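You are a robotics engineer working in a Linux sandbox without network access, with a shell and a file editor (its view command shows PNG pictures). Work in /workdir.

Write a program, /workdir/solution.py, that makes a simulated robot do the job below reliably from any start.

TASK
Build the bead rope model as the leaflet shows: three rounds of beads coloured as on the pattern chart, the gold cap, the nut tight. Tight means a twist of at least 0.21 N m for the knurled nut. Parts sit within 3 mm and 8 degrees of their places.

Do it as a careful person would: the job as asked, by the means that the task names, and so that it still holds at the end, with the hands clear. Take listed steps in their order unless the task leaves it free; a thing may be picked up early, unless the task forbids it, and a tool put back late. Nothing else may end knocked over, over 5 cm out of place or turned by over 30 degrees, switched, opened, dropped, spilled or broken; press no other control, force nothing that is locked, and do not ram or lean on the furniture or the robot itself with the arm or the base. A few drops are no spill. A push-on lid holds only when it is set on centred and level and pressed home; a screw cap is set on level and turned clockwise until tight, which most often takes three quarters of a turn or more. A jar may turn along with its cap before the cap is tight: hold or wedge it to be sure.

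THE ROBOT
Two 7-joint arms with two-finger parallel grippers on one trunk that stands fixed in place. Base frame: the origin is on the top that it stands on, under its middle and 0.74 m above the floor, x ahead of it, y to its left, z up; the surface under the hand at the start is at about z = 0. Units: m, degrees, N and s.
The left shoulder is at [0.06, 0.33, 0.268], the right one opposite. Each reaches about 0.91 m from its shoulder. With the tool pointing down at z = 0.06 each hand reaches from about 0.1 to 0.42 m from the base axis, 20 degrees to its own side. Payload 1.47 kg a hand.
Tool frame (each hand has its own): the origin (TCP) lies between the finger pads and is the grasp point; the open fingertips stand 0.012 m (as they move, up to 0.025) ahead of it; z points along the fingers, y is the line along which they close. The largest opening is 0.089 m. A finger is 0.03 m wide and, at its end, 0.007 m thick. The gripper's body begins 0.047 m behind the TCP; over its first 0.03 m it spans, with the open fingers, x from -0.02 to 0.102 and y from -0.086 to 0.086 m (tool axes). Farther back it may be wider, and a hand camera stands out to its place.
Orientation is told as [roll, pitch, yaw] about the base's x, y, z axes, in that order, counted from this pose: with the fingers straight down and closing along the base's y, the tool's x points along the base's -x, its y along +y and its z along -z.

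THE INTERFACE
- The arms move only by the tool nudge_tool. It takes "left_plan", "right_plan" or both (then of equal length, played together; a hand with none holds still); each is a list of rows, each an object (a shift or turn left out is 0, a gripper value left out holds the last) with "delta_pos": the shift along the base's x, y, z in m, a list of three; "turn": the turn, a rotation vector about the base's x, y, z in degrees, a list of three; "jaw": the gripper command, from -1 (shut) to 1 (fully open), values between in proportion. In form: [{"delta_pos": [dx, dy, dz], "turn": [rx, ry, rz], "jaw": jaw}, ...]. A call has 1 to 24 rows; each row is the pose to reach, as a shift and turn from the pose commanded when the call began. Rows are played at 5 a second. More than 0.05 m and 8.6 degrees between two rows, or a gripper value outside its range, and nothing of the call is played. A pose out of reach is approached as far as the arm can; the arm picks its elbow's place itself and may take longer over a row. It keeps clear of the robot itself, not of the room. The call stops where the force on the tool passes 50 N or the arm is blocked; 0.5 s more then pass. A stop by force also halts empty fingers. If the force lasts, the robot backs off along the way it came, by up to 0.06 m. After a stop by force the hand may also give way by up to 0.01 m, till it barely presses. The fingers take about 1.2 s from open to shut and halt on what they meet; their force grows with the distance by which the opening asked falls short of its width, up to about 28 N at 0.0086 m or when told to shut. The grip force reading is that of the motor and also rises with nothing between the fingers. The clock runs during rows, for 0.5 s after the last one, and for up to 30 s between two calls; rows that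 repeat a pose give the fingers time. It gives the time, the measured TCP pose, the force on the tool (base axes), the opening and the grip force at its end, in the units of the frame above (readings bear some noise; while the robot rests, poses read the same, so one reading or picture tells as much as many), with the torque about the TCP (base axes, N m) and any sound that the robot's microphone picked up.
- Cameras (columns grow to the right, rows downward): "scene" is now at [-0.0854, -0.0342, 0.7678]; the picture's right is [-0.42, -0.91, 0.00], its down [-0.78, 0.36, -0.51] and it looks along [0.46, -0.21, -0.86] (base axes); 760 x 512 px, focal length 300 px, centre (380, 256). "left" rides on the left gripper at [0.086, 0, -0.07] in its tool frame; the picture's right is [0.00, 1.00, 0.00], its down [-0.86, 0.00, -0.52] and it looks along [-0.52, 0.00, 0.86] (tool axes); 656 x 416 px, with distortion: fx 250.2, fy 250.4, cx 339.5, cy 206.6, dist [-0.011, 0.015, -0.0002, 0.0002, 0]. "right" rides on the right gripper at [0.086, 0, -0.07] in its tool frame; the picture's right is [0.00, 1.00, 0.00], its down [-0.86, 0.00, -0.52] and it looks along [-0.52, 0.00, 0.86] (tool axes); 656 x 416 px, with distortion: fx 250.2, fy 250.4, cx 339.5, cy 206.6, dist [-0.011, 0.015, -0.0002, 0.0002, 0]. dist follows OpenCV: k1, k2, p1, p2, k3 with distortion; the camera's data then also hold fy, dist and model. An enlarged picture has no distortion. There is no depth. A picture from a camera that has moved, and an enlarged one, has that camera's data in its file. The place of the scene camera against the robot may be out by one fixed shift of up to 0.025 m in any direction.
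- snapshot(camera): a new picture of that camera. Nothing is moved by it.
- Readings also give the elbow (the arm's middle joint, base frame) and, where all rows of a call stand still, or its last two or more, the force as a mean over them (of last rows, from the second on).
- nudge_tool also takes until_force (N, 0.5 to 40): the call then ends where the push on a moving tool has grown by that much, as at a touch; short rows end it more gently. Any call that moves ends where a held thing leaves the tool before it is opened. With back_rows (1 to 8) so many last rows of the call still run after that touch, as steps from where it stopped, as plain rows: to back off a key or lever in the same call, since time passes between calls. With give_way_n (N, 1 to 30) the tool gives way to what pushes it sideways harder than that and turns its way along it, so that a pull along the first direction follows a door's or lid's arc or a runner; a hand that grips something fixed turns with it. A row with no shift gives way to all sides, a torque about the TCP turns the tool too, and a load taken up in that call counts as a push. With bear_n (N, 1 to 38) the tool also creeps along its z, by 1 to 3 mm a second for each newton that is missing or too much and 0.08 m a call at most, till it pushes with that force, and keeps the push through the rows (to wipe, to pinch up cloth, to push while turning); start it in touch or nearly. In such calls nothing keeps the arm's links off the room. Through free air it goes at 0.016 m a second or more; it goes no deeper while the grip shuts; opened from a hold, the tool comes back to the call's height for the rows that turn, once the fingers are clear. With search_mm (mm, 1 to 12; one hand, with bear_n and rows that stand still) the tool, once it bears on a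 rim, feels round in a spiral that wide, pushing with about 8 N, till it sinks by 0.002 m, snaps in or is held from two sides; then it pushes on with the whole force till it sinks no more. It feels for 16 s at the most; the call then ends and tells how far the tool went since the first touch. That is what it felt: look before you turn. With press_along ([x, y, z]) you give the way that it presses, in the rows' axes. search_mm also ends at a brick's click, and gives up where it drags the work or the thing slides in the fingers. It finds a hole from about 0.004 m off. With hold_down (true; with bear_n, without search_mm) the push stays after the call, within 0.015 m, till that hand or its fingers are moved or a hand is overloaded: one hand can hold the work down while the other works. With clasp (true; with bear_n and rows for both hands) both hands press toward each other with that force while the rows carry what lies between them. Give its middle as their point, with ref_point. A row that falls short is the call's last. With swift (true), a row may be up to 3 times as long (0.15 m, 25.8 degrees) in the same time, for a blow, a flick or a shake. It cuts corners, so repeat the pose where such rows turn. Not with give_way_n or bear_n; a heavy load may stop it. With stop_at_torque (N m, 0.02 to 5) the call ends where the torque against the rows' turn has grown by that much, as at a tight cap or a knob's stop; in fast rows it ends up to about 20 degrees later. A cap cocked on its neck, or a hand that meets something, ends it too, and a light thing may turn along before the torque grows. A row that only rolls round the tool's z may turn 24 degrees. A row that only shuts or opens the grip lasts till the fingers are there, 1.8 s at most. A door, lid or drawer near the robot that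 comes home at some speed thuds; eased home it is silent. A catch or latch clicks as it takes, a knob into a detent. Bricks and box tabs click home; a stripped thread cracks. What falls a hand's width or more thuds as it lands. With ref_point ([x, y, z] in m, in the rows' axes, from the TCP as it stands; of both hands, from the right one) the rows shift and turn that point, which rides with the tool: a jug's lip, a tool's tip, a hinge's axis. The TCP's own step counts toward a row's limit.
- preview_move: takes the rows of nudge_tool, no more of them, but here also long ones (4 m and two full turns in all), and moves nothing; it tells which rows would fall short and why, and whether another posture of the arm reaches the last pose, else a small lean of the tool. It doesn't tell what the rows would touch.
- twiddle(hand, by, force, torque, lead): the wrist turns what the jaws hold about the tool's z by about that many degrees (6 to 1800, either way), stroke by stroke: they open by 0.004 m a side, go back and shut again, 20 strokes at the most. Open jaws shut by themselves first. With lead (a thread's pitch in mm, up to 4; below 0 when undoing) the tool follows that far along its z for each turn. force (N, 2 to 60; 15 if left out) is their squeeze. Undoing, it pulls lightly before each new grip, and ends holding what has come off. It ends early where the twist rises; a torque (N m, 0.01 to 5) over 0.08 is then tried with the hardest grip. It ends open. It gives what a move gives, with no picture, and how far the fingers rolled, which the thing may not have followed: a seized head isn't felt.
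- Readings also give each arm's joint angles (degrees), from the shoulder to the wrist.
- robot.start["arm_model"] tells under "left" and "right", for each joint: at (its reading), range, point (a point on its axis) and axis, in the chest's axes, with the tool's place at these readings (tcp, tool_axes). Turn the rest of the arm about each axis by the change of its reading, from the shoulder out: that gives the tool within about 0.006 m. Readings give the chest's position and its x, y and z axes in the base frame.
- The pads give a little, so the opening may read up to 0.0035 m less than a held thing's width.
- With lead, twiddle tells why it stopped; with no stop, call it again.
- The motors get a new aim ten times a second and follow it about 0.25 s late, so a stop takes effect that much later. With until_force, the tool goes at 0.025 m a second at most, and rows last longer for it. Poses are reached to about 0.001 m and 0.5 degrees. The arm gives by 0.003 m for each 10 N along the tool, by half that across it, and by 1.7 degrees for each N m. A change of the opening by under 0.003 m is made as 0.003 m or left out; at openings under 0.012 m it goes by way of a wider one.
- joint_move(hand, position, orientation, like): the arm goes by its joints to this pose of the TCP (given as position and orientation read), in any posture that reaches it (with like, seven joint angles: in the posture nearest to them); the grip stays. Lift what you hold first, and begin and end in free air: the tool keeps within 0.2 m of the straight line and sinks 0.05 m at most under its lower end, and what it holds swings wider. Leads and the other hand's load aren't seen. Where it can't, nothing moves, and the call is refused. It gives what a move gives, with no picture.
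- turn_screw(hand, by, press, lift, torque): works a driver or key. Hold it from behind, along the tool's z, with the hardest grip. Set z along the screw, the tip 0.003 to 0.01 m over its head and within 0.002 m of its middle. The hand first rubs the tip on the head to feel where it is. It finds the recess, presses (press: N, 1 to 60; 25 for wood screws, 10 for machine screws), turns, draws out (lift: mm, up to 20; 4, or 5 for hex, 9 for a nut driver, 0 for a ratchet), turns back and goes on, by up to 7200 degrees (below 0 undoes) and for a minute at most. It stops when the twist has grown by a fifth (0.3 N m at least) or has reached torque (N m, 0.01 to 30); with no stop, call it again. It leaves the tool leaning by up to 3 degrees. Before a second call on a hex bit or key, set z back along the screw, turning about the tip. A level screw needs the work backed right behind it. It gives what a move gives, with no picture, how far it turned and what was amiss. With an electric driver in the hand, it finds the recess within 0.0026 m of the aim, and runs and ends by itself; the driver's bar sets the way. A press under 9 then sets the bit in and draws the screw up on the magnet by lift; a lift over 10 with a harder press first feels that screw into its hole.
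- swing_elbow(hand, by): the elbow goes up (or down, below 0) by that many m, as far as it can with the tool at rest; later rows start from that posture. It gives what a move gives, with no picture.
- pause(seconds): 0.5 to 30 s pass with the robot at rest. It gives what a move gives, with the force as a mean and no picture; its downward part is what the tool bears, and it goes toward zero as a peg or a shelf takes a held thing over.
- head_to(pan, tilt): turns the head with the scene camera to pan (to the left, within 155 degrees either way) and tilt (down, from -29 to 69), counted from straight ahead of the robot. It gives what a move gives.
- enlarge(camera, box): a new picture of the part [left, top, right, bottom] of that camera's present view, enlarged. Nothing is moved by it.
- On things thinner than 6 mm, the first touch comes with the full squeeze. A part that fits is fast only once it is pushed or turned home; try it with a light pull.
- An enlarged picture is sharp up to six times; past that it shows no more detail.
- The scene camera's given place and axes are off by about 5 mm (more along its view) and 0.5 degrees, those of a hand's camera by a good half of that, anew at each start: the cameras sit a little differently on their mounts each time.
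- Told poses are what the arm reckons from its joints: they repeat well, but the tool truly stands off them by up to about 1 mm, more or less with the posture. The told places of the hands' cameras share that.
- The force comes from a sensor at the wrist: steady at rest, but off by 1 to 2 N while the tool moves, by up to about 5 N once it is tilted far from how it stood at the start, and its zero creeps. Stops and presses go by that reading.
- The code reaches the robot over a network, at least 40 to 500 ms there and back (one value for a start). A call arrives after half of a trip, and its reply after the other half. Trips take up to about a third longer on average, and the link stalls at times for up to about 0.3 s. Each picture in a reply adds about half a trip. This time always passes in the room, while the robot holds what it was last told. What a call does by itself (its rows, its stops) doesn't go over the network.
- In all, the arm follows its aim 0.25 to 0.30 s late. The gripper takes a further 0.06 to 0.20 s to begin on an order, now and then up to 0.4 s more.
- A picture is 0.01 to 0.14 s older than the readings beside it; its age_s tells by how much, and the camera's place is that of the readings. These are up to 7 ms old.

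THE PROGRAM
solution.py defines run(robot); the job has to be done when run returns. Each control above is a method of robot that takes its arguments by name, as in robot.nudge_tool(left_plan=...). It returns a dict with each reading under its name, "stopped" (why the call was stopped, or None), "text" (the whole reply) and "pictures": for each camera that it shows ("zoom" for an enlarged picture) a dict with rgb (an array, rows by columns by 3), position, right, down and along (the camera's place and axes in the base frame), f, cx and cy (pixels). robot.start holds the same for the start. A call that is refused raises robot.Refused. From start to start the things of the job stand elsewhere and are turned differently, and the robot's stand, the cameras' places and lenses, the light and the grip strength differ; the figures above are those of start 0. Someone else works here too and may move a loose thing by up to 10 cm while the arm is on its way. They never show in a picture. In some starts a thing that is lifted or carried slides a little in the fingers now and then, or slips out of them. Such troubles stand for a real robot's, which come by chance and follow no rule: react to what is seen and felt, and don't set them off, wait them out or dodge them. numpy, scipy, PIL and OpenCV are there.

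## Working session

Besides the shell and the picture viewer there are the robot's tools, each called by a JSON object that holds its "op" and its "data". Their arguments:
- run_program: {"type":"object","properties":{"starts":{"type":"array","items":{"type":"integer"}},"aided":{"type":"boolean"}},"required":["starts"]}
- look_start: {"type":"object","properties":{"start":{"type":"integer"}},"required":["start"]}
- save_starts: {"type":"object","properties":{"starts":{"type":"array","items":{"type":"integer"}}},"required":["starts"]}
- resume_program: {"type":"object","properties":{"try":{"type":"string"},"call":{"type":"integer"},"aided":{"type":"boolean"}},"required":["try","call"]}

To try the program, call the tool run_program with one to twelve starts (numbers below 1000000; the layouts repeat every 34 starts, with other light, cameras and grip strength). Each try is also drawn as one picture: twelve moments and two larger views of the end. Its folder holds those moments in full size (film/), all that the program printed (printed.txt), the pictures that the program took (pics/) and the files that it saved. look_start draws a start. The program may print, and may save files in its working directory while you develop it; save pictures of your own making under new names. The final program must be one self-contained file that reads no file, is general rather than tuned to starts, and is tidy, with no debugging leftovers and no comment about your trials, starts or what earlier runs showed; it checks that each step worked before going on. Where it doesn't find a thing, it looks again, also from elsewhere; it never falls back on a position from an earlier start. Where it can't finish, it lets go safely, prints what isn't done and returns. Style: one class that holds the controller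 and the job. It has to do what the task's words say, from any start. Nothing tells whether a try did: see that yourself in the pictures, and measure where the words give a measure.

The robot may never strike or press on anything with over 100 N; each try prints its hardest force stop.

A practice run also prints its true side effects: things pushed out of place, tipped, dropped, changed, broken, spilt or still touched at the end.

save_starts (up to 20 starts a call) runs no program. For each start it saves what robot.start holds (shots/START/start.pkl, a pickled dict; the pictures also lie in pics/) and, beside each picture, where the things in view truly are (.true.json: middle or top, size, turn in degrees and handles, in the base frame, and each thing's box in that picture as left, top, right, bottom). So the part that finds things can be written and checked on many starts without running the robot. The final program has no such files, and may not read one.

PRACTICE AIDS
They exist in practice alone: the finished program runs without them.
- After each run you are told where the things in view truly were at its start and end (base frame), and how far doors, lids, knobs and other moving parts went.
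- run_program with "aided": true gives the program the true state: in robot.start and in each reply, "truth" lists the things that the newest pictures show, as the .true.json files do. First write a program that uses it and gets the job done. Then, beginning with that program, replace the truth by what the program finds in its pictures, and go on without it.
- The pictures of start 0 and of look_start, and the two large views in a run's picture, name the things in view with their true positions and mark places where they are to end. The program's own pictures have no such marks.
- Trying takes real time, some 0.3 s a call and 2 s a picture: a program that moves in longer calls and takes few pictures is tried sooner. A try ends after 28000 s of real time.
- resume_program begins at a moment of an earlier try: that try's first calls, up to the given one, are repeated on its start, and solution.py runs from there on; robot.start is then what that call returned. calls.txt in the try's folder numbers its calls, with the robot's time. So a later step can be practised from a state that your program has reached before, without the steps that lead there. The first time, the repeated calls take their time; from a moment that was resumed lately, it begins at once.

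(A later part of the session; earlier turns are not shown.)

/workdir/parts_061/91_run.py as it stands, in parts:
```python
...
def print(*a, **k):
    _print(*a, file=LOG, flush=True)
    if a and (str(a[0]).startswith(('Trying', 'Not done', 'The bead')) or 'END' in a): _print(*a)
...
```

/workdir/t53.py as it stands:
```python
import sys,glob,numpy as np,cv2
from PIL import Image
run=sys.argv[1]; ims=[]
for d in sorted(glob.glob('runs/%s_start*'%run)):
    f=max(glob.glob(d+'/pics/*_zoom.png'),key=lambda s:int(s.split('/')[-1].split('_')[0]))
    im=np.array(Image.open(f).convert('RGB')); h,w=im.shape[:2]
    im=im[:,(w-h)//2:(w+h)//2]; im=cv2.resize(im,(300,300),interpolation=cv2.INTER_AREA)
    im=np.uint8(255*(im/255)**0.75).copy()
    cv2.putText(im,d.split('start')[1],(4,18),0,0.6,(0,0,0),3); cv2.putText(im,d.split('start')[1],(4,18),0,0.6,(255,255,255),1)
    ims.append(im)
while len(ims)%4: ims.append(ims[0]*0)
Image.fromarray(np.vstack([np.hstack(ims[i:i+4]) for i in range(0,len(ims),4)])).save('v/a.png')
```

View /workdir/v/a.png

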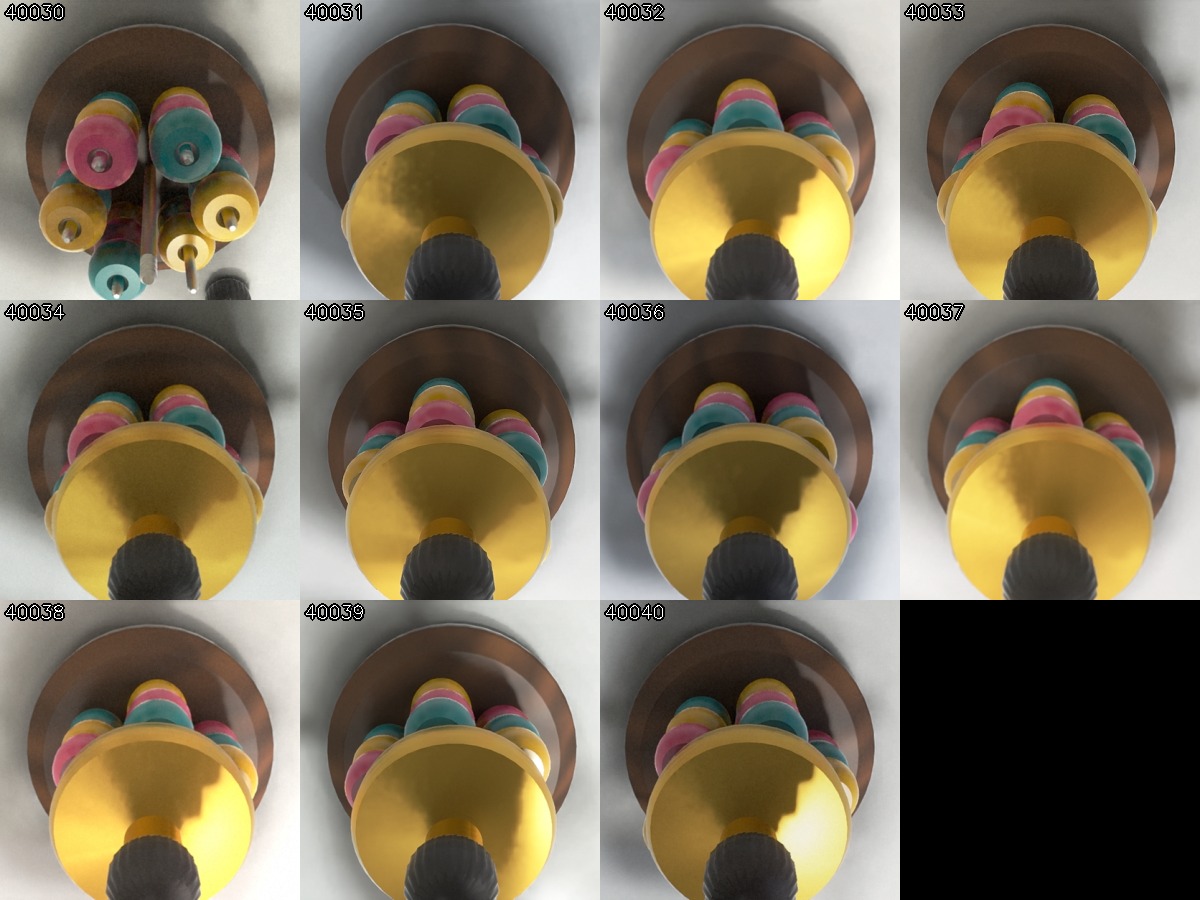

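{"op": "run_program", "data": {"starts": [40041,40042,40043,40044,40045,40046,40047,40048,40049,40050,40051]}}

```text
start 40041: the program ran to its end; ended at 1088 s after 776 calls; force stops 0; side effects: none; picture: runs/064_start40041/film.png
truly, at the start (base frame, m): pin stand middle [0.468, -0.25, 0.068], turned -41.0 degrees; pink model bead middle [0.71, -0.443, 0.011], turned -107.0 degrees; yellow model bead middle [0.535, -0.544, 0.011], turned 37.0 degrees; teal model bead middle [0.48, -0.401, 0.011], turned 133.0 degrees; pink model bead middle [0.238, -0.165, 0.011], turned 37.0 degrees; yellow model bead middle [0.173, 0.075, 0.011], turned -159.0 degrees; teal model bead middle [0.429, -0.444, 0.011], turned -49.0 degrees; teal model bead middle [0.665, -0.366, 0.011], turned 58.0 degrees; pink model bead middle [0.511, -0.598, 0.011], turned 67.0 degrees; yellow model bead middle [0.601, -0.206, 0.011], turned -89.0 degrees; teal model bead middle [0.418, -0.368, 0.011], turned -160.0 degrees; pink model bead middle [0.37, 0.043, 0.011], turned -163.0 degrees; yellow model bead middle [0.57, -0.312, 0.011], turned -54.0 degrees; yellow model bead middle [0.303, -0.419, 0.011], turned -110.0 degrees; teal model bead middle [0.641, -0.296, 0.011], turned 147.0 degrees; pink model bead middle [0.347, -0.218, 0.011], turned 168.0 degrees
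truly, at the end (base frame, m): pin stand middle [0.468, -0.25, 0.068], turned -41.0 degrees; pink model bead middle [0.499, -0.239, 0.059], turned -66.0 degrees; yellow model bead middle [0.462, -0.283, 0.059], turned 83.0 degrees; teal model bead middle [0.461, -0.282, 0.037], turned 175.0 degrees; pink model bead middle [0.444, -0.228, 0.037], turned 17.0 degrees; yellow model bead middle [0.493, -0.272, 0.081], turned 162.0 degrees; teal model bead middle [0.437, -0.261, 0.081], turned -22.0 degrees; teal model bead middle [0.5, -0.239, 0.081], turned 94.0 degrees; pink model bead middle [0.474, -0.219, 0.081], turned 129.0 degrees; yellow model bead middle [0.438, -0.261, 0.037], turned -115.0 degrees; teal model bead middle [0.474, -0.218, 0.037], turned -134.0 degrees; pink model bead middle [0.438, -0.261, 0.059], turned 153.0 degrees; yellow model bead middle [0.499, -0.24, 0.037], turned -29.0 degrees; yellow model bead middle [0.474, -0.219, 0.059], turned -66.0 degrees; teal model bead middle [0.493, -0.271, 0.059], turned 161.0 degrees; pink model bead middle [0.493, -0.272, 0.037], turned 166.0 degrees
The bead rope model is built and its nut is tight: it bore 0.45 N m.

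start 40042: the program ran to its end; ended at 1164 s after 828 calls; force stops 0; side effects: none; picture: runs/064_start40042/film.png
truly, at the start (base frame, m): pin stand middle [0.396, -0.265, 0.068], turned -39.0 degrees; pink model bead middle [0.557, -0.444, 0.011], turned -1.0 degrees; yellow model bead middle [0.459, -0.551, 0.011], turned 99.0 degrees; teal model bead middle [0.646, -0.437, 0.011], turned -108.0 degrees; pink model bead middle [0.227, -0.106, 0.011], turned 118.0 degrees; yellow model bead middle [0.161, -0.06, 0.011], turned 175.0 degrees; teal model bead middle [0.542, -0.645, 0.011], turned -171.0 degrees; teal model bead middle [0.34, -0.092, 0.011], turned -41.0 degrees; pink model bead middle [0.497, -0.375, 0.011], turned -86.0 degrees; yellow model bead middle [0.101, -0.145, 0.011], turned 96.0 degrees; teal model bead middle [0.397, -0.482, 0.011], turned -29.0 degrees; pink model bead middle [0.214, -0.21, 0.011], turned 43.0 degrees; yellow model bead middle [0.308, -0.152, 0.011], turned 89.0 degrees; yellow model bead middle [0.287, -0.394, 0.011], turned 63.0 degrees; teal model bead middle [0.565, -0.323, 0.011], turned 180.0 degrees; pink model bead middle [0.473, -0.484, 0.011], turned -146.0 degrees
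truly, at the end (base frame, m): pin stand middle [0.396, -0.265, 0.068], turned -40.0 degrees; pink model bead middle [0.426, -0.254, 0.059], turned 42.0 degrees; yellow model bead middle [0.402, -0.232, 0.059], turned 151.0 degrees; teal model bead middle [0.371, -0.244, 0.059], turned -60.0 degrees; pink model bead middle [0.366, -0.276, 0.059], turned 74.0 degrees; teal model bead middle [0.365, -0.277, 0.081], turned -133.0 degrees; teal model bead middle [0.391, -0.297, 0.037], turned -49.0 degrees; pink model bead middle [0.422, -0.286, 0.037], turned -58.0 degrees; yellow model bead middle [0.371, -0.244, 0.081], turned 161.0 degrees; teal model bead middle [0.422, -0.286, 0.059], turned 20.0 degrees; pink model bead middle [0.4, -0.232, 0.081], turned -67.0 degrees; yellow model bead middle [0.366, -0.276, 0.037], turned 52.0 degrees; yellow model bead middle [0.426, -0.253, 0.037], turned 108.0 degrees; teal model bead middle [0.401, -0.232, 0.037], turned -174.0 degrees; pink model bead middle [0.371, -0.243, 0.037], turned -107.0 degrees; yellow model bead middle [0.421, -0.285, 0.081], turned 81.0 degrees
Trying again: a part slipped out of the fingers
The bead rope model is built and its nut is tight: it bore 0.47 N m.

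start 40043: the program ran to its end; ended at 1141 s after 827 calls; force stops 0; side effects: none; picture: runs/064_start40043/film.png
truly, at the start (base frame, m): pin stand middle [0.509, -0.205, 0.068], turned 128.0 degrees; pink model bead middle [0.323, -0.393, 0.011], turned 21.0 degrees; yellow model bead middle [0.557, -0.499, 0.011], turned -31.0 degrees; teal model bead middle [0.714, -0.443, 0.011], turned 22.0 degrees; pink model bead middle [0.225, -0.331, 0.011], turned 9.0 degrees; yellow model bead middle [0.113, 0.083, 0.011], turned 139.0 degrees; teal model bead middle [0.616, -0.534, 0.011], turned -37.0 degrees; teal model bead middle [0.242, -0.182, 0.011], turned 99.0 degrees; pink model bead middle [0.309, -0.203, 0.011], turned 11.0 degrees; yellow model bead middle [0.114, -0.044, 0.011], turned 1.0 degrees; teal model bead middle [0.418, -0.036, 0.011], turned -52.0 degrees; yellow model bead middle [0.761, -0.479, 0.011], turned -165.0 degrees; yellow model bead middle [0.537, -0.358, 0.011], turned -26.0 degrees; teal model bead middle [0.628, -0.397, 0.011], turned -115.0 degrees; pink model bead middle [0.71, -0.58, 0.011], turned -41.0 degrees; yellow model bead middle [0.311, 0.042, 0.011], turned 73.0 degrees
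truly, at the end (base frame, m): pin stand middle [0.509, -0.205, 0.068], turned 128.0 degrees; pink model bead middle [0.476, -0.21, 0.059], turned 56.0 degrees; yellow model bead middle [0.541, -0.201, 0.037], turned 23.0 degrees; teal model bead middle [0.475, -0.21, 0.081], turned 64.0 degrees; pink model bead middle [0.52, -0.175, 0.081], turned 52.0 degrees; yellow model bead middle [0.53, -0.231, 0.081], turned 70.0 degrees; teal model bead middle [0.541, -0.201, 0.081], turned -1.0 degrees; teal model bead middle [0.488, -0.18, 0.059], turned 90.0 degrees; pink model bead middle [0.488, -0.179, 0.037], turned 4.0 degrees; teal model bead middle [0.496, -0.235, 0.037], turned -60.0 degrees; pink model bead middle [0.496, -0.236, 0.081], turned -125.0 degrees; yellow model bead middle [0.488, -0.18, 0.081], turned -37.0 degrees; yellow model bead middle [0.476, -0.211, 0.037], turned 1.0 degrees; teal model bead middle [0.528, -0.231, 0.059], turned -86.0 degrees; pink model bead middle [0.541, -0.201, 0.059], turned -65.0 degrees; yellow model bead middle [0.521, -0.175, 0.059], turned 52.0 degrees
The bead rope model is built and its nut is tight: it bore 0.57 N m.

start 40044: the program ran to its end; ended at 1207 s after 823 calls; force stops 0; side effects: none; picture: runs/064_start40044/film.png
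truly, at the start (base frame, m): pin stand middle [0.445, -0.137, 0.068], turned 153.0 degrees; pink model bead middle [0.443, -0.343, 0.011], turned -123.0 degrees; yellow model bead middle [0.382, -0.279, 0.011], turned -44.0 degrees; teal model bead middle [0.602, -0.365, 0.011], turned 23.0 degrees; pink model bead middle [0.105, 0.143, 0.011], turned -24.0 degrees; yellow model bead middle [0.185, -0.127, 0.011], turned 119.0 degrees; teal model bead middle [0.554, -0.205, 0.011], turned -76.0 degrees; teal model bead middle [0.474, -0.39, 0.011], turned 112.0 degrees; pink model bead middle [0.579, -0.308, 0.011], turned -4.0 degrees; yellow model bead middle [0.168, -0.031, 0.011], turned -155.0 degrees; teal model bead middle [0.34, -0.014, 0.011], turned -100.0 degrees; pink model bead middle [0.128, 0.016, 0.011], turned -177.0 degrees; yellow model bead middle [0.339, -0.232, 0.011], turned 5.0 degrees; yellow model bead middle [0.426, -0.462, 0.011], turned 147.0 degrees; teal model bead middle [0.307, -0.346, 0.011], turned -13.0 degrees; pink model bead middle [0.391, -0.521, 0.011], turned -108.0 degrees
truly, at the end (base frame, m): pin stand middle [0.445, -0.137, 0.068], turned 153.0 degrees; pink model bead middle [0.444, -0.105, 0.037], turned -105.0 degrees; yellow model bead middle [0.474, -0.151, 0.037], turned 11.0 degrees; teal model bead middle [0.475, -0.151, 0.081], turned -1.0 degrees; pink model bead middle [0.475, -0.151, 0.059], turned -60.0 degrees; yellow model bead middle [0.472, -0.119, 0.059], turned 98.0 degrees; teal model bead middle [0.473, -0.119, 0.037], turned -37.0 degrees; teal model bead middle [0.416, -0.123, 0.081], turned 170.0 degrees; pink model bead middle [0.447, -0.169, 0.037], turned 41.0 degrees; yellow model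 bead middle [0.418, -0.154, 0.059], turned 168.0 degrees; teal model bead middle [0.417, -0.155, 0.037], turned -103.0 degrees; pink model bead middle [0.473, -0.118, 0.081], turned -169.0 degrees; yellow model bead middle [0.416, -0.122, 0.037], turned 41.0 degrees; yellow model bead middle [0.447, -0.169, 0.081], turned -148.0 degrees; teal model bead middle [0.444, -0.104, 0.059], turned 13.0 degrees; pink model bead middle [0.416, -0.122, 0.059], turned -41.0 degrees
The bead rope model is built and its nut is tight: it bore 0.45 N m.

start 40045: the program ran to its end; ended at 1325 s after 763 calls; force stops 0; side effects: none; picture: runs/064_start40045/film.png
truly, at the start (base frame, m): pin stand middle [0.504, -0.269, 0.068], turned -129.0 degrees; pink model bead middle [0.455, -0.44, 0.011], turned 180.0 degrees; yellow model bead middle [0.359, -0.506, 0.011], turned -153.0 degrees; teal model bead middle [0.626, -0.357, 0.011], turned -14.0 degrees; pink model bead middle [0.23, 0.103, 0.011], turned 61.0 degrees; yellow model bead middle [0.215, -0.094, 0.011], turned 43.0 degrees; teal model bead middle [0.398, -0.418, 0.011], turned 58.0 degrees; teal model bead middle [0.51, -0.493, 0.011], turned -169.0 degrees; pink model bead middle [0.238, -0.331, 0.011], turned -21.0 degrees; yellow model bead middle [0.423, -0.357, 0.011], turned 165.0 degrees; teal model bead middle [0.277, 0.061, 0.011], turned 31.0 degrees; pink model bead middle [0.123, -0.12, 0.011], turned -157.0 degrees; yellow model bead middle [0.62, -0.2, 0.011], turned 174.0 degrees; yellow model bead middle [0.594, -0.421, 0.011], turned -93.0 degrees; teal model bead middle [0.358, -0.189, 0.011], turned 162.0 degrees; pink model bead middle [0.286, -0.16, 0.011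], turned -36.0 degrees
truly, at the end (base frame, m): pin stand middle [0.504, -0.269, 0.068], turned -129.0 degrees; pink model bead middle [0.515, -0.3, 0.037], turned -151.0 degrees; yellow model bead middle [0.524, -0.243, 0.059], turned -103.0 degrees; teal model bead middle [0.524, -0.244, 0.037], turned 13.0 degrees; pink model bead middle [0.524, -0.244, 0.081], turned 56.0 degrees; yellow model bead middle [0.516, -0.301, 0.081], turned -1.0 degrees; teal model bead middle [0.492, -0.238, 0.059], turned 90.0 degrees; teal model bead middle [0.471, -0.264, 0.081], turned -129.0 degrees; pink model bead middle [0.482, -0.296, 0.081], turned -168.0 degrees; yellow model bead middle [0.472, -0.264, 0.037], turned 180.0 degrees; teal model bead middle [0.536, -0.275, 0.081], turned -31.0 degrees; pink model bead middle [0.471, -0.264, 0.059], turned 141.0 degrees; yellow model bead middle [0.483, -0.294, 0.059], turned 158.0 degrees; yellow model bead middle [0.535, -0.274, 0.037], turned -76.0 degrees; teal model bead middle [0.483, -0.294, 0.037], turned -180.0 degrees; pink model bead middle [0.491, -0.238, 0.037], turned -37.0 degrees
The bead rope model is built and its nut is tight: it bore 0.39 N m.

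start 40046: the program ran to its end; ended at 1186 s after 863 calls; force stops 0; side effects: none; picture: runs/064_start40046/film.png
truly, at the start (base frame, m): pin stand middle [0.403, -0.148, 0.068], turned -45.0 degrees; pink model bead middle [0.295, -0.109, 0.011], turned 52.0 degrees; yellow model bead middle [0.491, -0.273, 0.011], turned -75.0 degrees; teal model bead middle [0.529, -0.374, 0.011], turned 110.0 degrees; pink model bead middle [0.159, -0.207, 0.011], turned 52.0 degrees; yellow model bead middle [0.324, -0.236, 0.011], turned -98.0 degrees; teal model bead middle [0.544, -0.185, 0.011], turned -86.0 degrees; teal model bead middle [0.39, -0.538, 0.011], turned -114.0 degrees; pink model bead middle [0.333, -0.338, 0.011], turned -168.0 degrees; yellow model bead middle [0.377, 0.003, 0.011], turned 175.0 degrees; teal model bead middle [0.057, -0.052, 0.011], turned -25.0 degrees; pink model bead middle [0.197, 0.159, 0.011], turned -36.0 degrees; yellow model bead middle [0.591, -0.257, 0.011], turned -35.0 degrees; yellow model bead middle [0.538, -0.49, 0.011], turned -165.0 degrees; teal model bead middle [0.295, 0.098, 0.011], turned 45.0 degrees; pink model bead middle [0.448, -0.436, 0.011], turned 83.0 degrees
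truly, at the end (base frame, m): pin stand middle [0.403, -0.148, 0.068], turned -45.0 degrees; pink model bead middle [0.379, -0.126, 0.037], turned 62.0 degrees; yellow model bead middle [0.435, -0.139, 0.037], turned -44.0 degrees; teal model bead middle [0.395, -0.179, 0.037], turned 157.0 degrees; pink model bead middle [0.394, -0.18, 0.081], turned 23.0 degrees; yellow model bead middle [0.411, -0.117, 0.059], turned -27.0 degrees; teal model bead middle [0.411, -0.117, 0.037], turned -55.0 degrees; teal model bead middle [0.371, -0.157, 0.081], turned -52.0 degrees; pink model bead middle [0.426, -0.171, 0.037], turned -105.0 degrees; yellow model bead middle [0.371, -0.157, 0.037], turned 147.0 degrees; teal model bead middle [0.434, -0.139, 0.081], turned 41.0 degrees; pink model bead middle [0.435, -0.14, 0.059], turned -59.0 degrees; yellow model bead middle [0.394, -0.179, 0.059], turned -6.0 degrees; yellow model bead middle [0.426, -0.171, 0.081], turned -116.0 degrees; teal model bead middle [0.427, -0.171, 0.059], turned 35.0 degrees; pink model bead middle [0.371, -0.157, 0.059], turned 124.0 degrees
The bead rope model is built and its nut is tight: it bore 0.59 N m.

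start 40047: the program ran to its end; ended at 1141 s after 835 calls; force stops 0; side effects: none; picture: runs/064_start40047/film.png
truly, at the start (base frame, m): pin stand middle [0.518, -0.221, 0.068], turned 51.0 degrees; pink model bead middle [0.392, -0.341, 0.011], turned 33.0 degrees; yellow model bead middle [0.526, -0.405, 0.011], turned -27.0 degrees; teal model bead middle [0.48, -0.632, 0.011], turned -123.0 degrees; pink model bead middle [0.297, -0.257, 0.011], turned -161.0 degrees; yellow model bead middle [0.451, -0.121, 0.011], turned -91.0 degrees; teal model bead middle [0.523, -0.497, 0.011], turned -99.0 degrees; teal model bead middle [0.34, -0.378, 0.011], turned -140.0 degrees; pink model bead middle [0.605, -0.545, 0.011], turned 133.0 degrees; yellow model bead middle [0.221, -0.08, 0.011], turned -55.0 degrees; teal model bead middle [0.221, 0.124, 0.011], turned -146.0 degrees; pink model bead middle [0.29, -0.115, 0.011], turned -120.0 degrees; yellow model bead middle [0.6, -0.464, 0.011], turned 31.0 degrees; yellow model bead middle [0.619, -0.407, 0.011], turned 21.0 degrees; teal model bead middle [0.592, -0.331, 0.011], turned 131.0 degrees; pink model bead middle [0.378, -0.234, 0.011], turned -129.0 degrees
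truly, at the end (base frame, m): pin stand middle [0.518, -0.221, 0.068], turned 51.0 degrees; pink model bead middle [0.506, -0.191, 0.037], turned 72.0 degrees; yellow model bead middle [0.486, -0.217, 0.037], turned 7.0 degrees; teal model bead middle [0.506, -0.191, 0.059], turned -42.0 degrees; pink model bead middle [0.486, -0.216, 0.059], turned -161.0 degrees; yellow model bead middle [0.498, -0.247, 0.059], turned -99.0 degrees; teal model bead middle [0.531, -0.252, 0.059], turned -39.0 degrees; teal model bead middle [0.497, -0.247, 0.037], turned -92.0 degrees; pink model bead middle [0.539, -0.196, 0.081], turned 167.0 degrees; yellow model bead middle [0.53, -0.252, 0.081], turned -86.0 degrees; teal model bead middle [0.551, -0.227, 0.081], turned 161.0 degrees; pink model bead middle [0.55, -0.227, 0.059], turned -119.0 degrees; yellow model bead middle [0.551, -0.226, 0.037], turned 71.0 degrees; yellow model bead middle [0.539, -0.195, 0.059], turned 68.0 degrees; teal model bead middle [0.54, -0.196, 0.037], turned 153.0 degrees; pink model bead middle [0.53, -0.252, 0.037], turned -119.0 degrees
The bead rope model is built and its nut is tight: it bore 0.50 N m.

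start 40048: the program ran to its end; ended at 1151 s after 777 calls; force stops 0; side effects: none; picture: runs/064_start40048/film.png
truly, at the start (base frame, m): pin stand middle [0.476, -0.248, 0.068], turned 42.0 degrees; pink model bead middle [0.516, -0.134, 0.011], turned -56.0 degrees; yellow model bead middle [0.492, -0.462, 0.011], turned -45.0 degrees; teal model bead middle [0.413, -0.562, 0.011], turned 34.0 degrees; pink model bead middle [0.339, -0.206, 0.011], turned 1.0 degrees; yellow model bead middle [0.243, -0.364, 0.011], turned -161.0 degrees; teal model bead middle [0.566, -0.558, 0.011], turned -51.0 degrees; teal model bead middle [0.371, -0.299, 0.011], turned -87.0 degrees; pink model bead middle [0.585, -0.493, 0.011], turned 18.0 degrees; yellow model bead middle [0.441, -0.126, 0.011], turned -86.0 degrees; teal model bead middle [0.207, -0.286, 0.011], turned 92.0 degrees; pink model bead middle [0.379, 0.014, 0.011], turned -150.0 degrees; yellow model bead middle [0.629, -0.435, 0.011], turned -95.0 degrees; yellow model bead middle [0.298, -0.505, 0.011], turned -117.0 degrees; teal model bead middle [0.635, -0.306, 0.011], turned 135.0 degrees; pink model bead middle [0.557, -0.327, 0.011], turned 68.0 degrees
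truly, at the end (base frame, m): pin stand middle [0.476, -0.248, 0.068], turned 42.0 degrees; pink model bead middle [0.444, -0.238, 0.059], turned -70.0 degrees; yellow model bead middle [0.5, -0.226, 0.059], turned 2.0 degrees; teal model bead middle [0.469, -0.216, 0.059], turned 81.0 degrees; pink model bead middle [0.469, -0.215, 0.037], turned -12.0 degrees; yellow model bead middle [0.469, -0.216, 0.081], turned -58.0 degrees; teal model bead middle [0.444, -0.237, 0.081], turned 1.0 degrees; teal model bead middle [0.451, -0.269, 0.037], turned -74.0 degrees; pink model bead middle [0.5, -0.225, 0.081], turned 69.0 degrees; yellow model bead middle [0.445, -0.238, 0.037], turned -97.0 degrees; teal model bead middle [0.507, -0.257, 0.081], turned 82.0 degrees; pink model bead middle [0.451, -0.27, 0.081], turned 172.0 degrees; yellow model bead middle [0.452, -0.269, 0.059], turned -63.0 degrees; yellow model bead middle [0.483, -0.279, 0.081], turned -55.0 degrees; teal model bead middle [0.483, -0.279, 0.059], turned 170.0 degrees; pink model bead middle [0.483, -0.279, 0.037], turned 79.0 degrees
The bead rope model is built and its nut is tight: it bore 0.51 N m.

start 40049: the program ran to its end; ended at 1535 s after 895 calls; force stops 0; side effects: none; picture: runs/064_start40049/film.png
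truly, at the start (base frame, m): pin stand middle [0.434, -0.185, 0.068], turned -140.0 degrees; pink model bead middle [0.642, -0.348, 0.011], turned -129.0 degrees; yellow model bead middle [0.531, -0.295, 0.011], turned 11.0 degrees; teal model bead middle [0.595, -0.507, 0.011], turned 39.0 degrees; pink model bead middle [0.294, -0.143, 0.011], turned 19.0 degrees; yellow model bead middle [0.492, -0.085, 0.011], turned -89.0 degrees; teal model bead middle [0.61, -0.297, 0.011], turned -90.0 degrees; teal model bead middle [0.393, -0.446, 0.011], turned -163.0 degrees; pink model bead middle [0.425, -0.4, 0.011], turned 80.0 degrees; yellow model bead middle [0.299, -0.342, 0.011], turned -161.0 degrees; teal model bead middle [0.268, 0.003, 0.011], turned -152.0 degrees; pink model bead middle [0.566, -0.154, 0.011], turned 107.0 degrees; yellow model bead middle [0.498, -0.478, 0.011], turned 61.0 degrees; yellow model bead middle [0.562, -0.42, 0.011], turned -140.0 degrees; teal model bead middle [0.239, -0.271, 0.011], turned 45.0 degrees; pink model bead middle [0.712, -0.428, 0.011], turned 127.0 degrees
truly, at the end (base frame, m): pin stand middle [0.434, -0.185, 0.068], turned -141.0 degrees; pink model bead middle [0.459, -0.164, 0.059], turned -76.0 degrees; yellow model bead middle [0.408, -0.206, 0.037], turned 11.0 degrees; teal model bead middle [0.408, -0.207, 0.081], turned 67.0 degrees; pink model bead middle [0.403, -0.173, 0.037], turned 11.0 degrees; yellow model bead middle [0.403, -0.173, 0.081], turned 144.0 degrees; teal model bead middle [0.428, -0.152, 0.037], turned -52.0 degrees; teal model bead middle [0.402, -0.174, 0.059], turned -101.0 degrees; pink model bead middle [0.408, -0.206, 0.059], turned 98.0 degrees; yellow model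 bead middle [0.428, -0.153, 0.059], turned -110.0 degrees; teal model bead middle [0.439, -0.217, 0.037], turned -176.0 degrees; pink model bead middle [0.44, -0.217, 0.081], turned 105.0 degrees; yellow model bead middle [0.464, -0.196, 0.081], turned 141.0 degrees; yellow model bead middle [0.439, -0.217, 0.059], turned -107.0 degrees; teal model bead middle [0.459, -0.165, 0.081], turned 61.0 degrees; pink model bead middle [0.429, -0.153, 0.081], turned 173.0 degrees
The bead rope model is built and its nut is tight: it bore 0.37 N m.

start 40050: the program ran to its end; ended at 1287 s after 855 calls; force stops 0; side effects: none; picture: runs/064_start40050/film.png
truly, at the start (base frame, m): pin stand middle [0.474, -0.295, 0.068], turned 15.0 degrees; pink model bead middle [0.331, -0.214, 0.011], turned 175.0 degrees; yellow model bead middle [0.741, -0.382, 0.011], turned 157.0 degrees; teal model bead middle [0.637, -0.247, 0.011], turned -118.0 degrees; pink model bead middle [0.387, -0.089, 0.011], turned 38.0 degrees; yellow model bead middle [0.096, -0.101, 0.011], turned 56.0 degrees; teal model bead middle [0.636, -0.448, 0.011], turned -28.0 degrees; teal model bead middle [0.571, -0.504, 0.011], turned -127.0 degrees; pink model bead middle [0.157, -0.189, 0.011], turned 132.0 degrees; yellow model bead middle [0.565, -0.152, 0.011], turned -42.0 degrees; teal model bead middle [0.294, -0.12, 0.011], turned -7.0 degrees; pink model bead middle [0.372, -0.429, 0.011], turned 70.0 degrees; yellow model bead middle [0.525, -0.544, 0.011], turned 132.0 degrees; yellow model bead middle [0.305, -0.449, 0.011], turned 133.0 degrees; teal model bead middle [0.689, -0.199, 0.011], turned -158.0 degrees; pink model bead middle [0.217, -0.219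, 0.011], turned 19.0 degrees
truly, at the end (base frame, m): pin stand middle [0.474, -0.295, 0.068], turned 15.0 degrees; pink model bead middle [0.497, -0.318, 0.037], turned 175.0 degrees; yellow model bead middle [0.498, -0.319, 0.081], turned -155.0 degrees; teal model bead middle [0.466, -0.327, 0.037], turned -99.0 degrees; pink model bead middle [0.442, -0.303, 0.059], turned 15.0 degrees; yellow model bead middle [0.452, -0.272, 0.081], turned -21.0 degrees; teal model bead middle [0.451, -0.272, 0.059], turned -2.0 degrees; teal model bead middle [0.443, -0.303, 0.081], turned -105.0 degrees; yellow model bead middle [0.442, -0.304, 0.037], turned -75.0 degrees; teal model bead middle [0.497, -0.318, 0.059], turned -17.0 degrees; pink model bead middle [0.451, -0.273, 0.037], turned 112.0 degrees; yellow model bead middle [0.466, -0.328, 0.059], turned -169.0 degrees; yellow model bead middle [0.482, -0.264, 0.059], turned -180.0 degrees; teal model bead middle [0.506, -0.287, 0.081], turned 88.0 degrees; pink model bead middle [0.483, -0.264, 0.081], turned -121.0 degrees; yellow model bead middle [0.506, -0.287, 0.037], turned 179.0 degrees
The bead rope model is built and its nut is tight: it bore 0.39 N m.

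start 40051: the program ran to its end; ended at 1028 s after 766 calls; force stops 0; side effects: none; picture: runs/064_start40051/film.png
truly, at the start (base frame, m): pin stand middle [0.478, -0.224, 0.068], turned -42.0 degrees; pink model bead middle [0.636, -0.481, 0.011], turned -142.0 degrees; yellow model bead middle [0.621, -0.548, 0.011], turned -131.0 degrees; teal model bead middle [0.541, -0.369, 0.011], turned -135.0 degrees; pink model bead middle [0.33, -0.249, 0.011], turned 91.0 degrees; yellow model bead middle [0.515, -0.445, 0.011], turned -38.0 degrees; teal model bead middle [0.407, -0.533, 0.011], turned 20.0 degrees; teal model bead middle [0.413, -0.14, 0.011], turned -130.0 degrees; pink model bead middle [0.639, -0.251, 0.011], turned 160.0 degrees; yellow model bead middle [0.351, 0.048, 0.011], turned -30.0 degrees; teal model bead middle [0.368, -0.402, 0.011], turned 167.0 degrees; pink model bead middle [0.265, -0.188, 0.011], turned 74.0 degrees; yellow model bead middle [0.605, -0.297, 0.011], turned 160.0 degrees; yellow model bead middle [0.379, -0.328, 0.011], turned -140.0 degrees; teal model bead middle [0.308, -0.065, 0.011], turned 138.0 degrees; pink model bead middle [0.437, -0.383, 0.011], turned 87.0 degrees
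truly, at the end (base frame, m): pin stand middle [0.478, -0.224, 0.068], turned -42.0 degrees; pink model bead middle [0.47, -0.256, 0.081], turned -109.0 degrees; yellow model bead middle [0.454, -0.202, 0.081], turned -94.0 degrees; teal model bead middle [0.471, -0.256, 0.037], turned -103.0 degrees; pink model bead middle [0.502, -0.246, 0.037], turned 106.0 degrees; yellow model bead middle [0.485, -0.193, 0.059], turned 8.0 degrees; teal model bead middle [0.454, -0.203, 0.059], turned 67.0 degrees; teal model bead middle [0.485, -0.192, 0.037], turned -153.0 degrees; pink model bead middle [0.445, -0.235, 0.059], turned 163.0 degrees; yellow model bead middle [0.501, -0.246, 0.081], turned -57.0 degrees; teal model bead middle [0.502, -0.246, 0.059], turned -164.0 degrees; pink model bead middle [0.484, -0.193, 0.081], turned 62.0 degrees; yellow model bead middle [0.446, -0.235, 0.037], turned 171.0 degrees; yellow model bead middle [0.509, -0.214, 0.037], turned -108.0 degrees; teal model bead middle [0.446, -0.235, 0.081], turned 97.0 degrees; pink model bead middle [0.453, -0.203, 0.037], turned 109.0 degrees
The bead rope model is built and its nut is tight: it bore 0.46 N m.
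```

```bash
cd /workdir && rm -f v/a.png; python3 t53.py 064; md5sum solution.py final_061.py runs/064_start40051/solution.py; python3 -c "import ast;ast.parse(open('solution.py').read());print('ok')"; grep -nE "open\(|pickle|truth|import (os|time|sys)|start [0-9]" solution.py; grep -c "^class " solution.py; cat runs/06[134]_start*/printed.txt | sed 's/it bore.*//' | sort | uniq -c; grep -l slipped runs/06[134]_start*/printed.txt | wc -l; cat runs/06[134]_start*/printed.txt | grep -o "bore [0-9.]*" | sort | sed -n '1p;$p'; grep -n "#" solution.py | grep -v -- "-----" | cut -c1-150
```

```text
8882594a7a827ff31fc22fde83c81560  solution.py
8882594a7a827ff31fc22fde83c81560  final_061.py
8882594a7a827ff31fc22fde83c81560  runs/064_start40051/solution.py
ok
1
      1 Not done: round 3 of the beads, the gold cap, the nut on the rod, the nut tight
     33 The bead rope model is built and its nut is tight: 
     10 Trying again: a part slipped out of the fingers
      1 Trying again: no free spot was found to put a part down
      5 Trying again: no pink part was found within reach
8
bore 0.34
bore 0.60
19:# The arms. A twist is the hand's yaw counted from its bearing as seen from the shoulder.
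29:# The stand: a wooden disc with six pins round a rod. Shapes are solids of revolution, as (radius, height) pairs.
36:# The nut: the hand's height and twists on it, the push (N) that keeps the stand from turning along, and torques (N m)
37:# that exceed the 0.21 asked for by the sensor's noise and by a good margin.
41:# The parts. A part's middle lies on its axis, at the height `middle` over its foot; it is gripped there, where it is
42:# `width` wide, with the fingertips `depth` lower. Its rings are the circles that show as edges on its top.
57:# The two leaning boards. Marks are (across, up, half width, half height, brightness) of their drawings.
```

View /workdir/v/a.png

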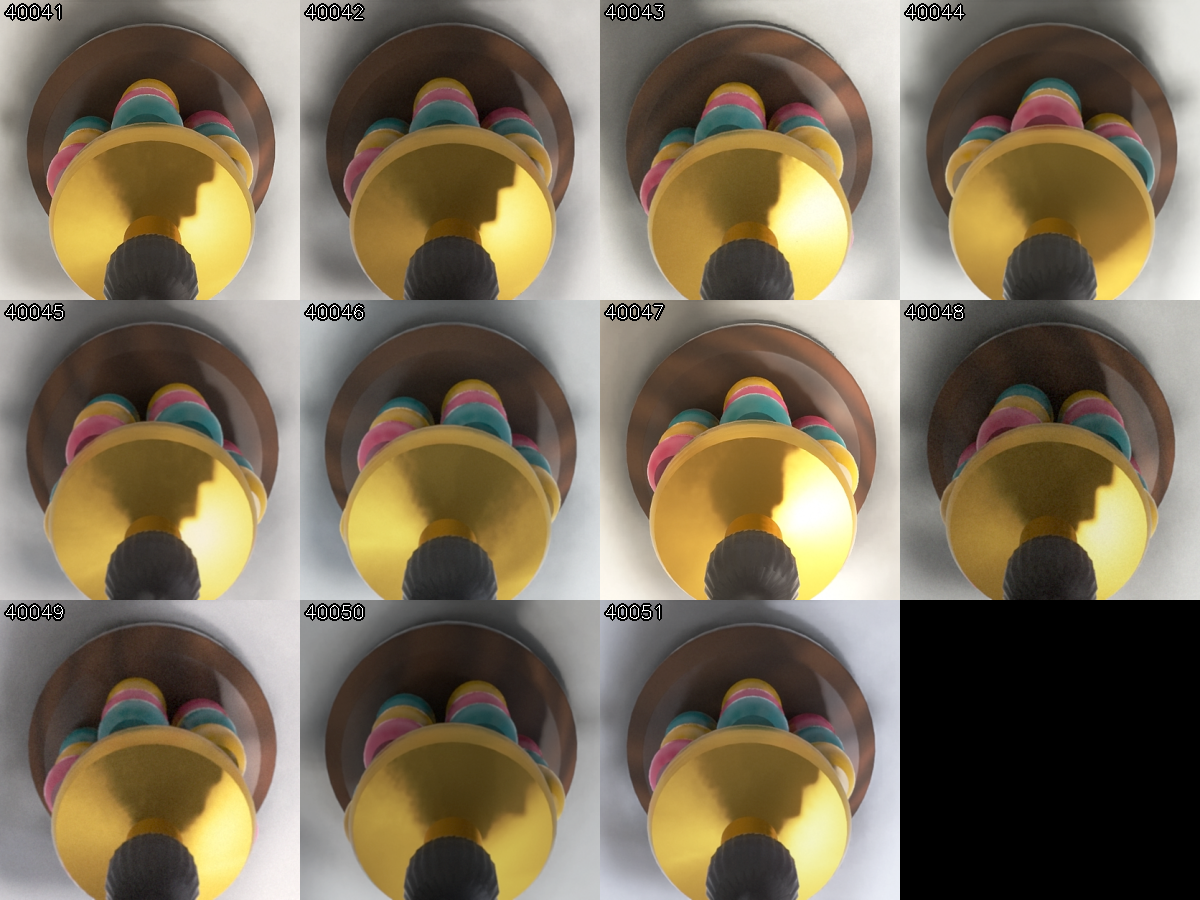

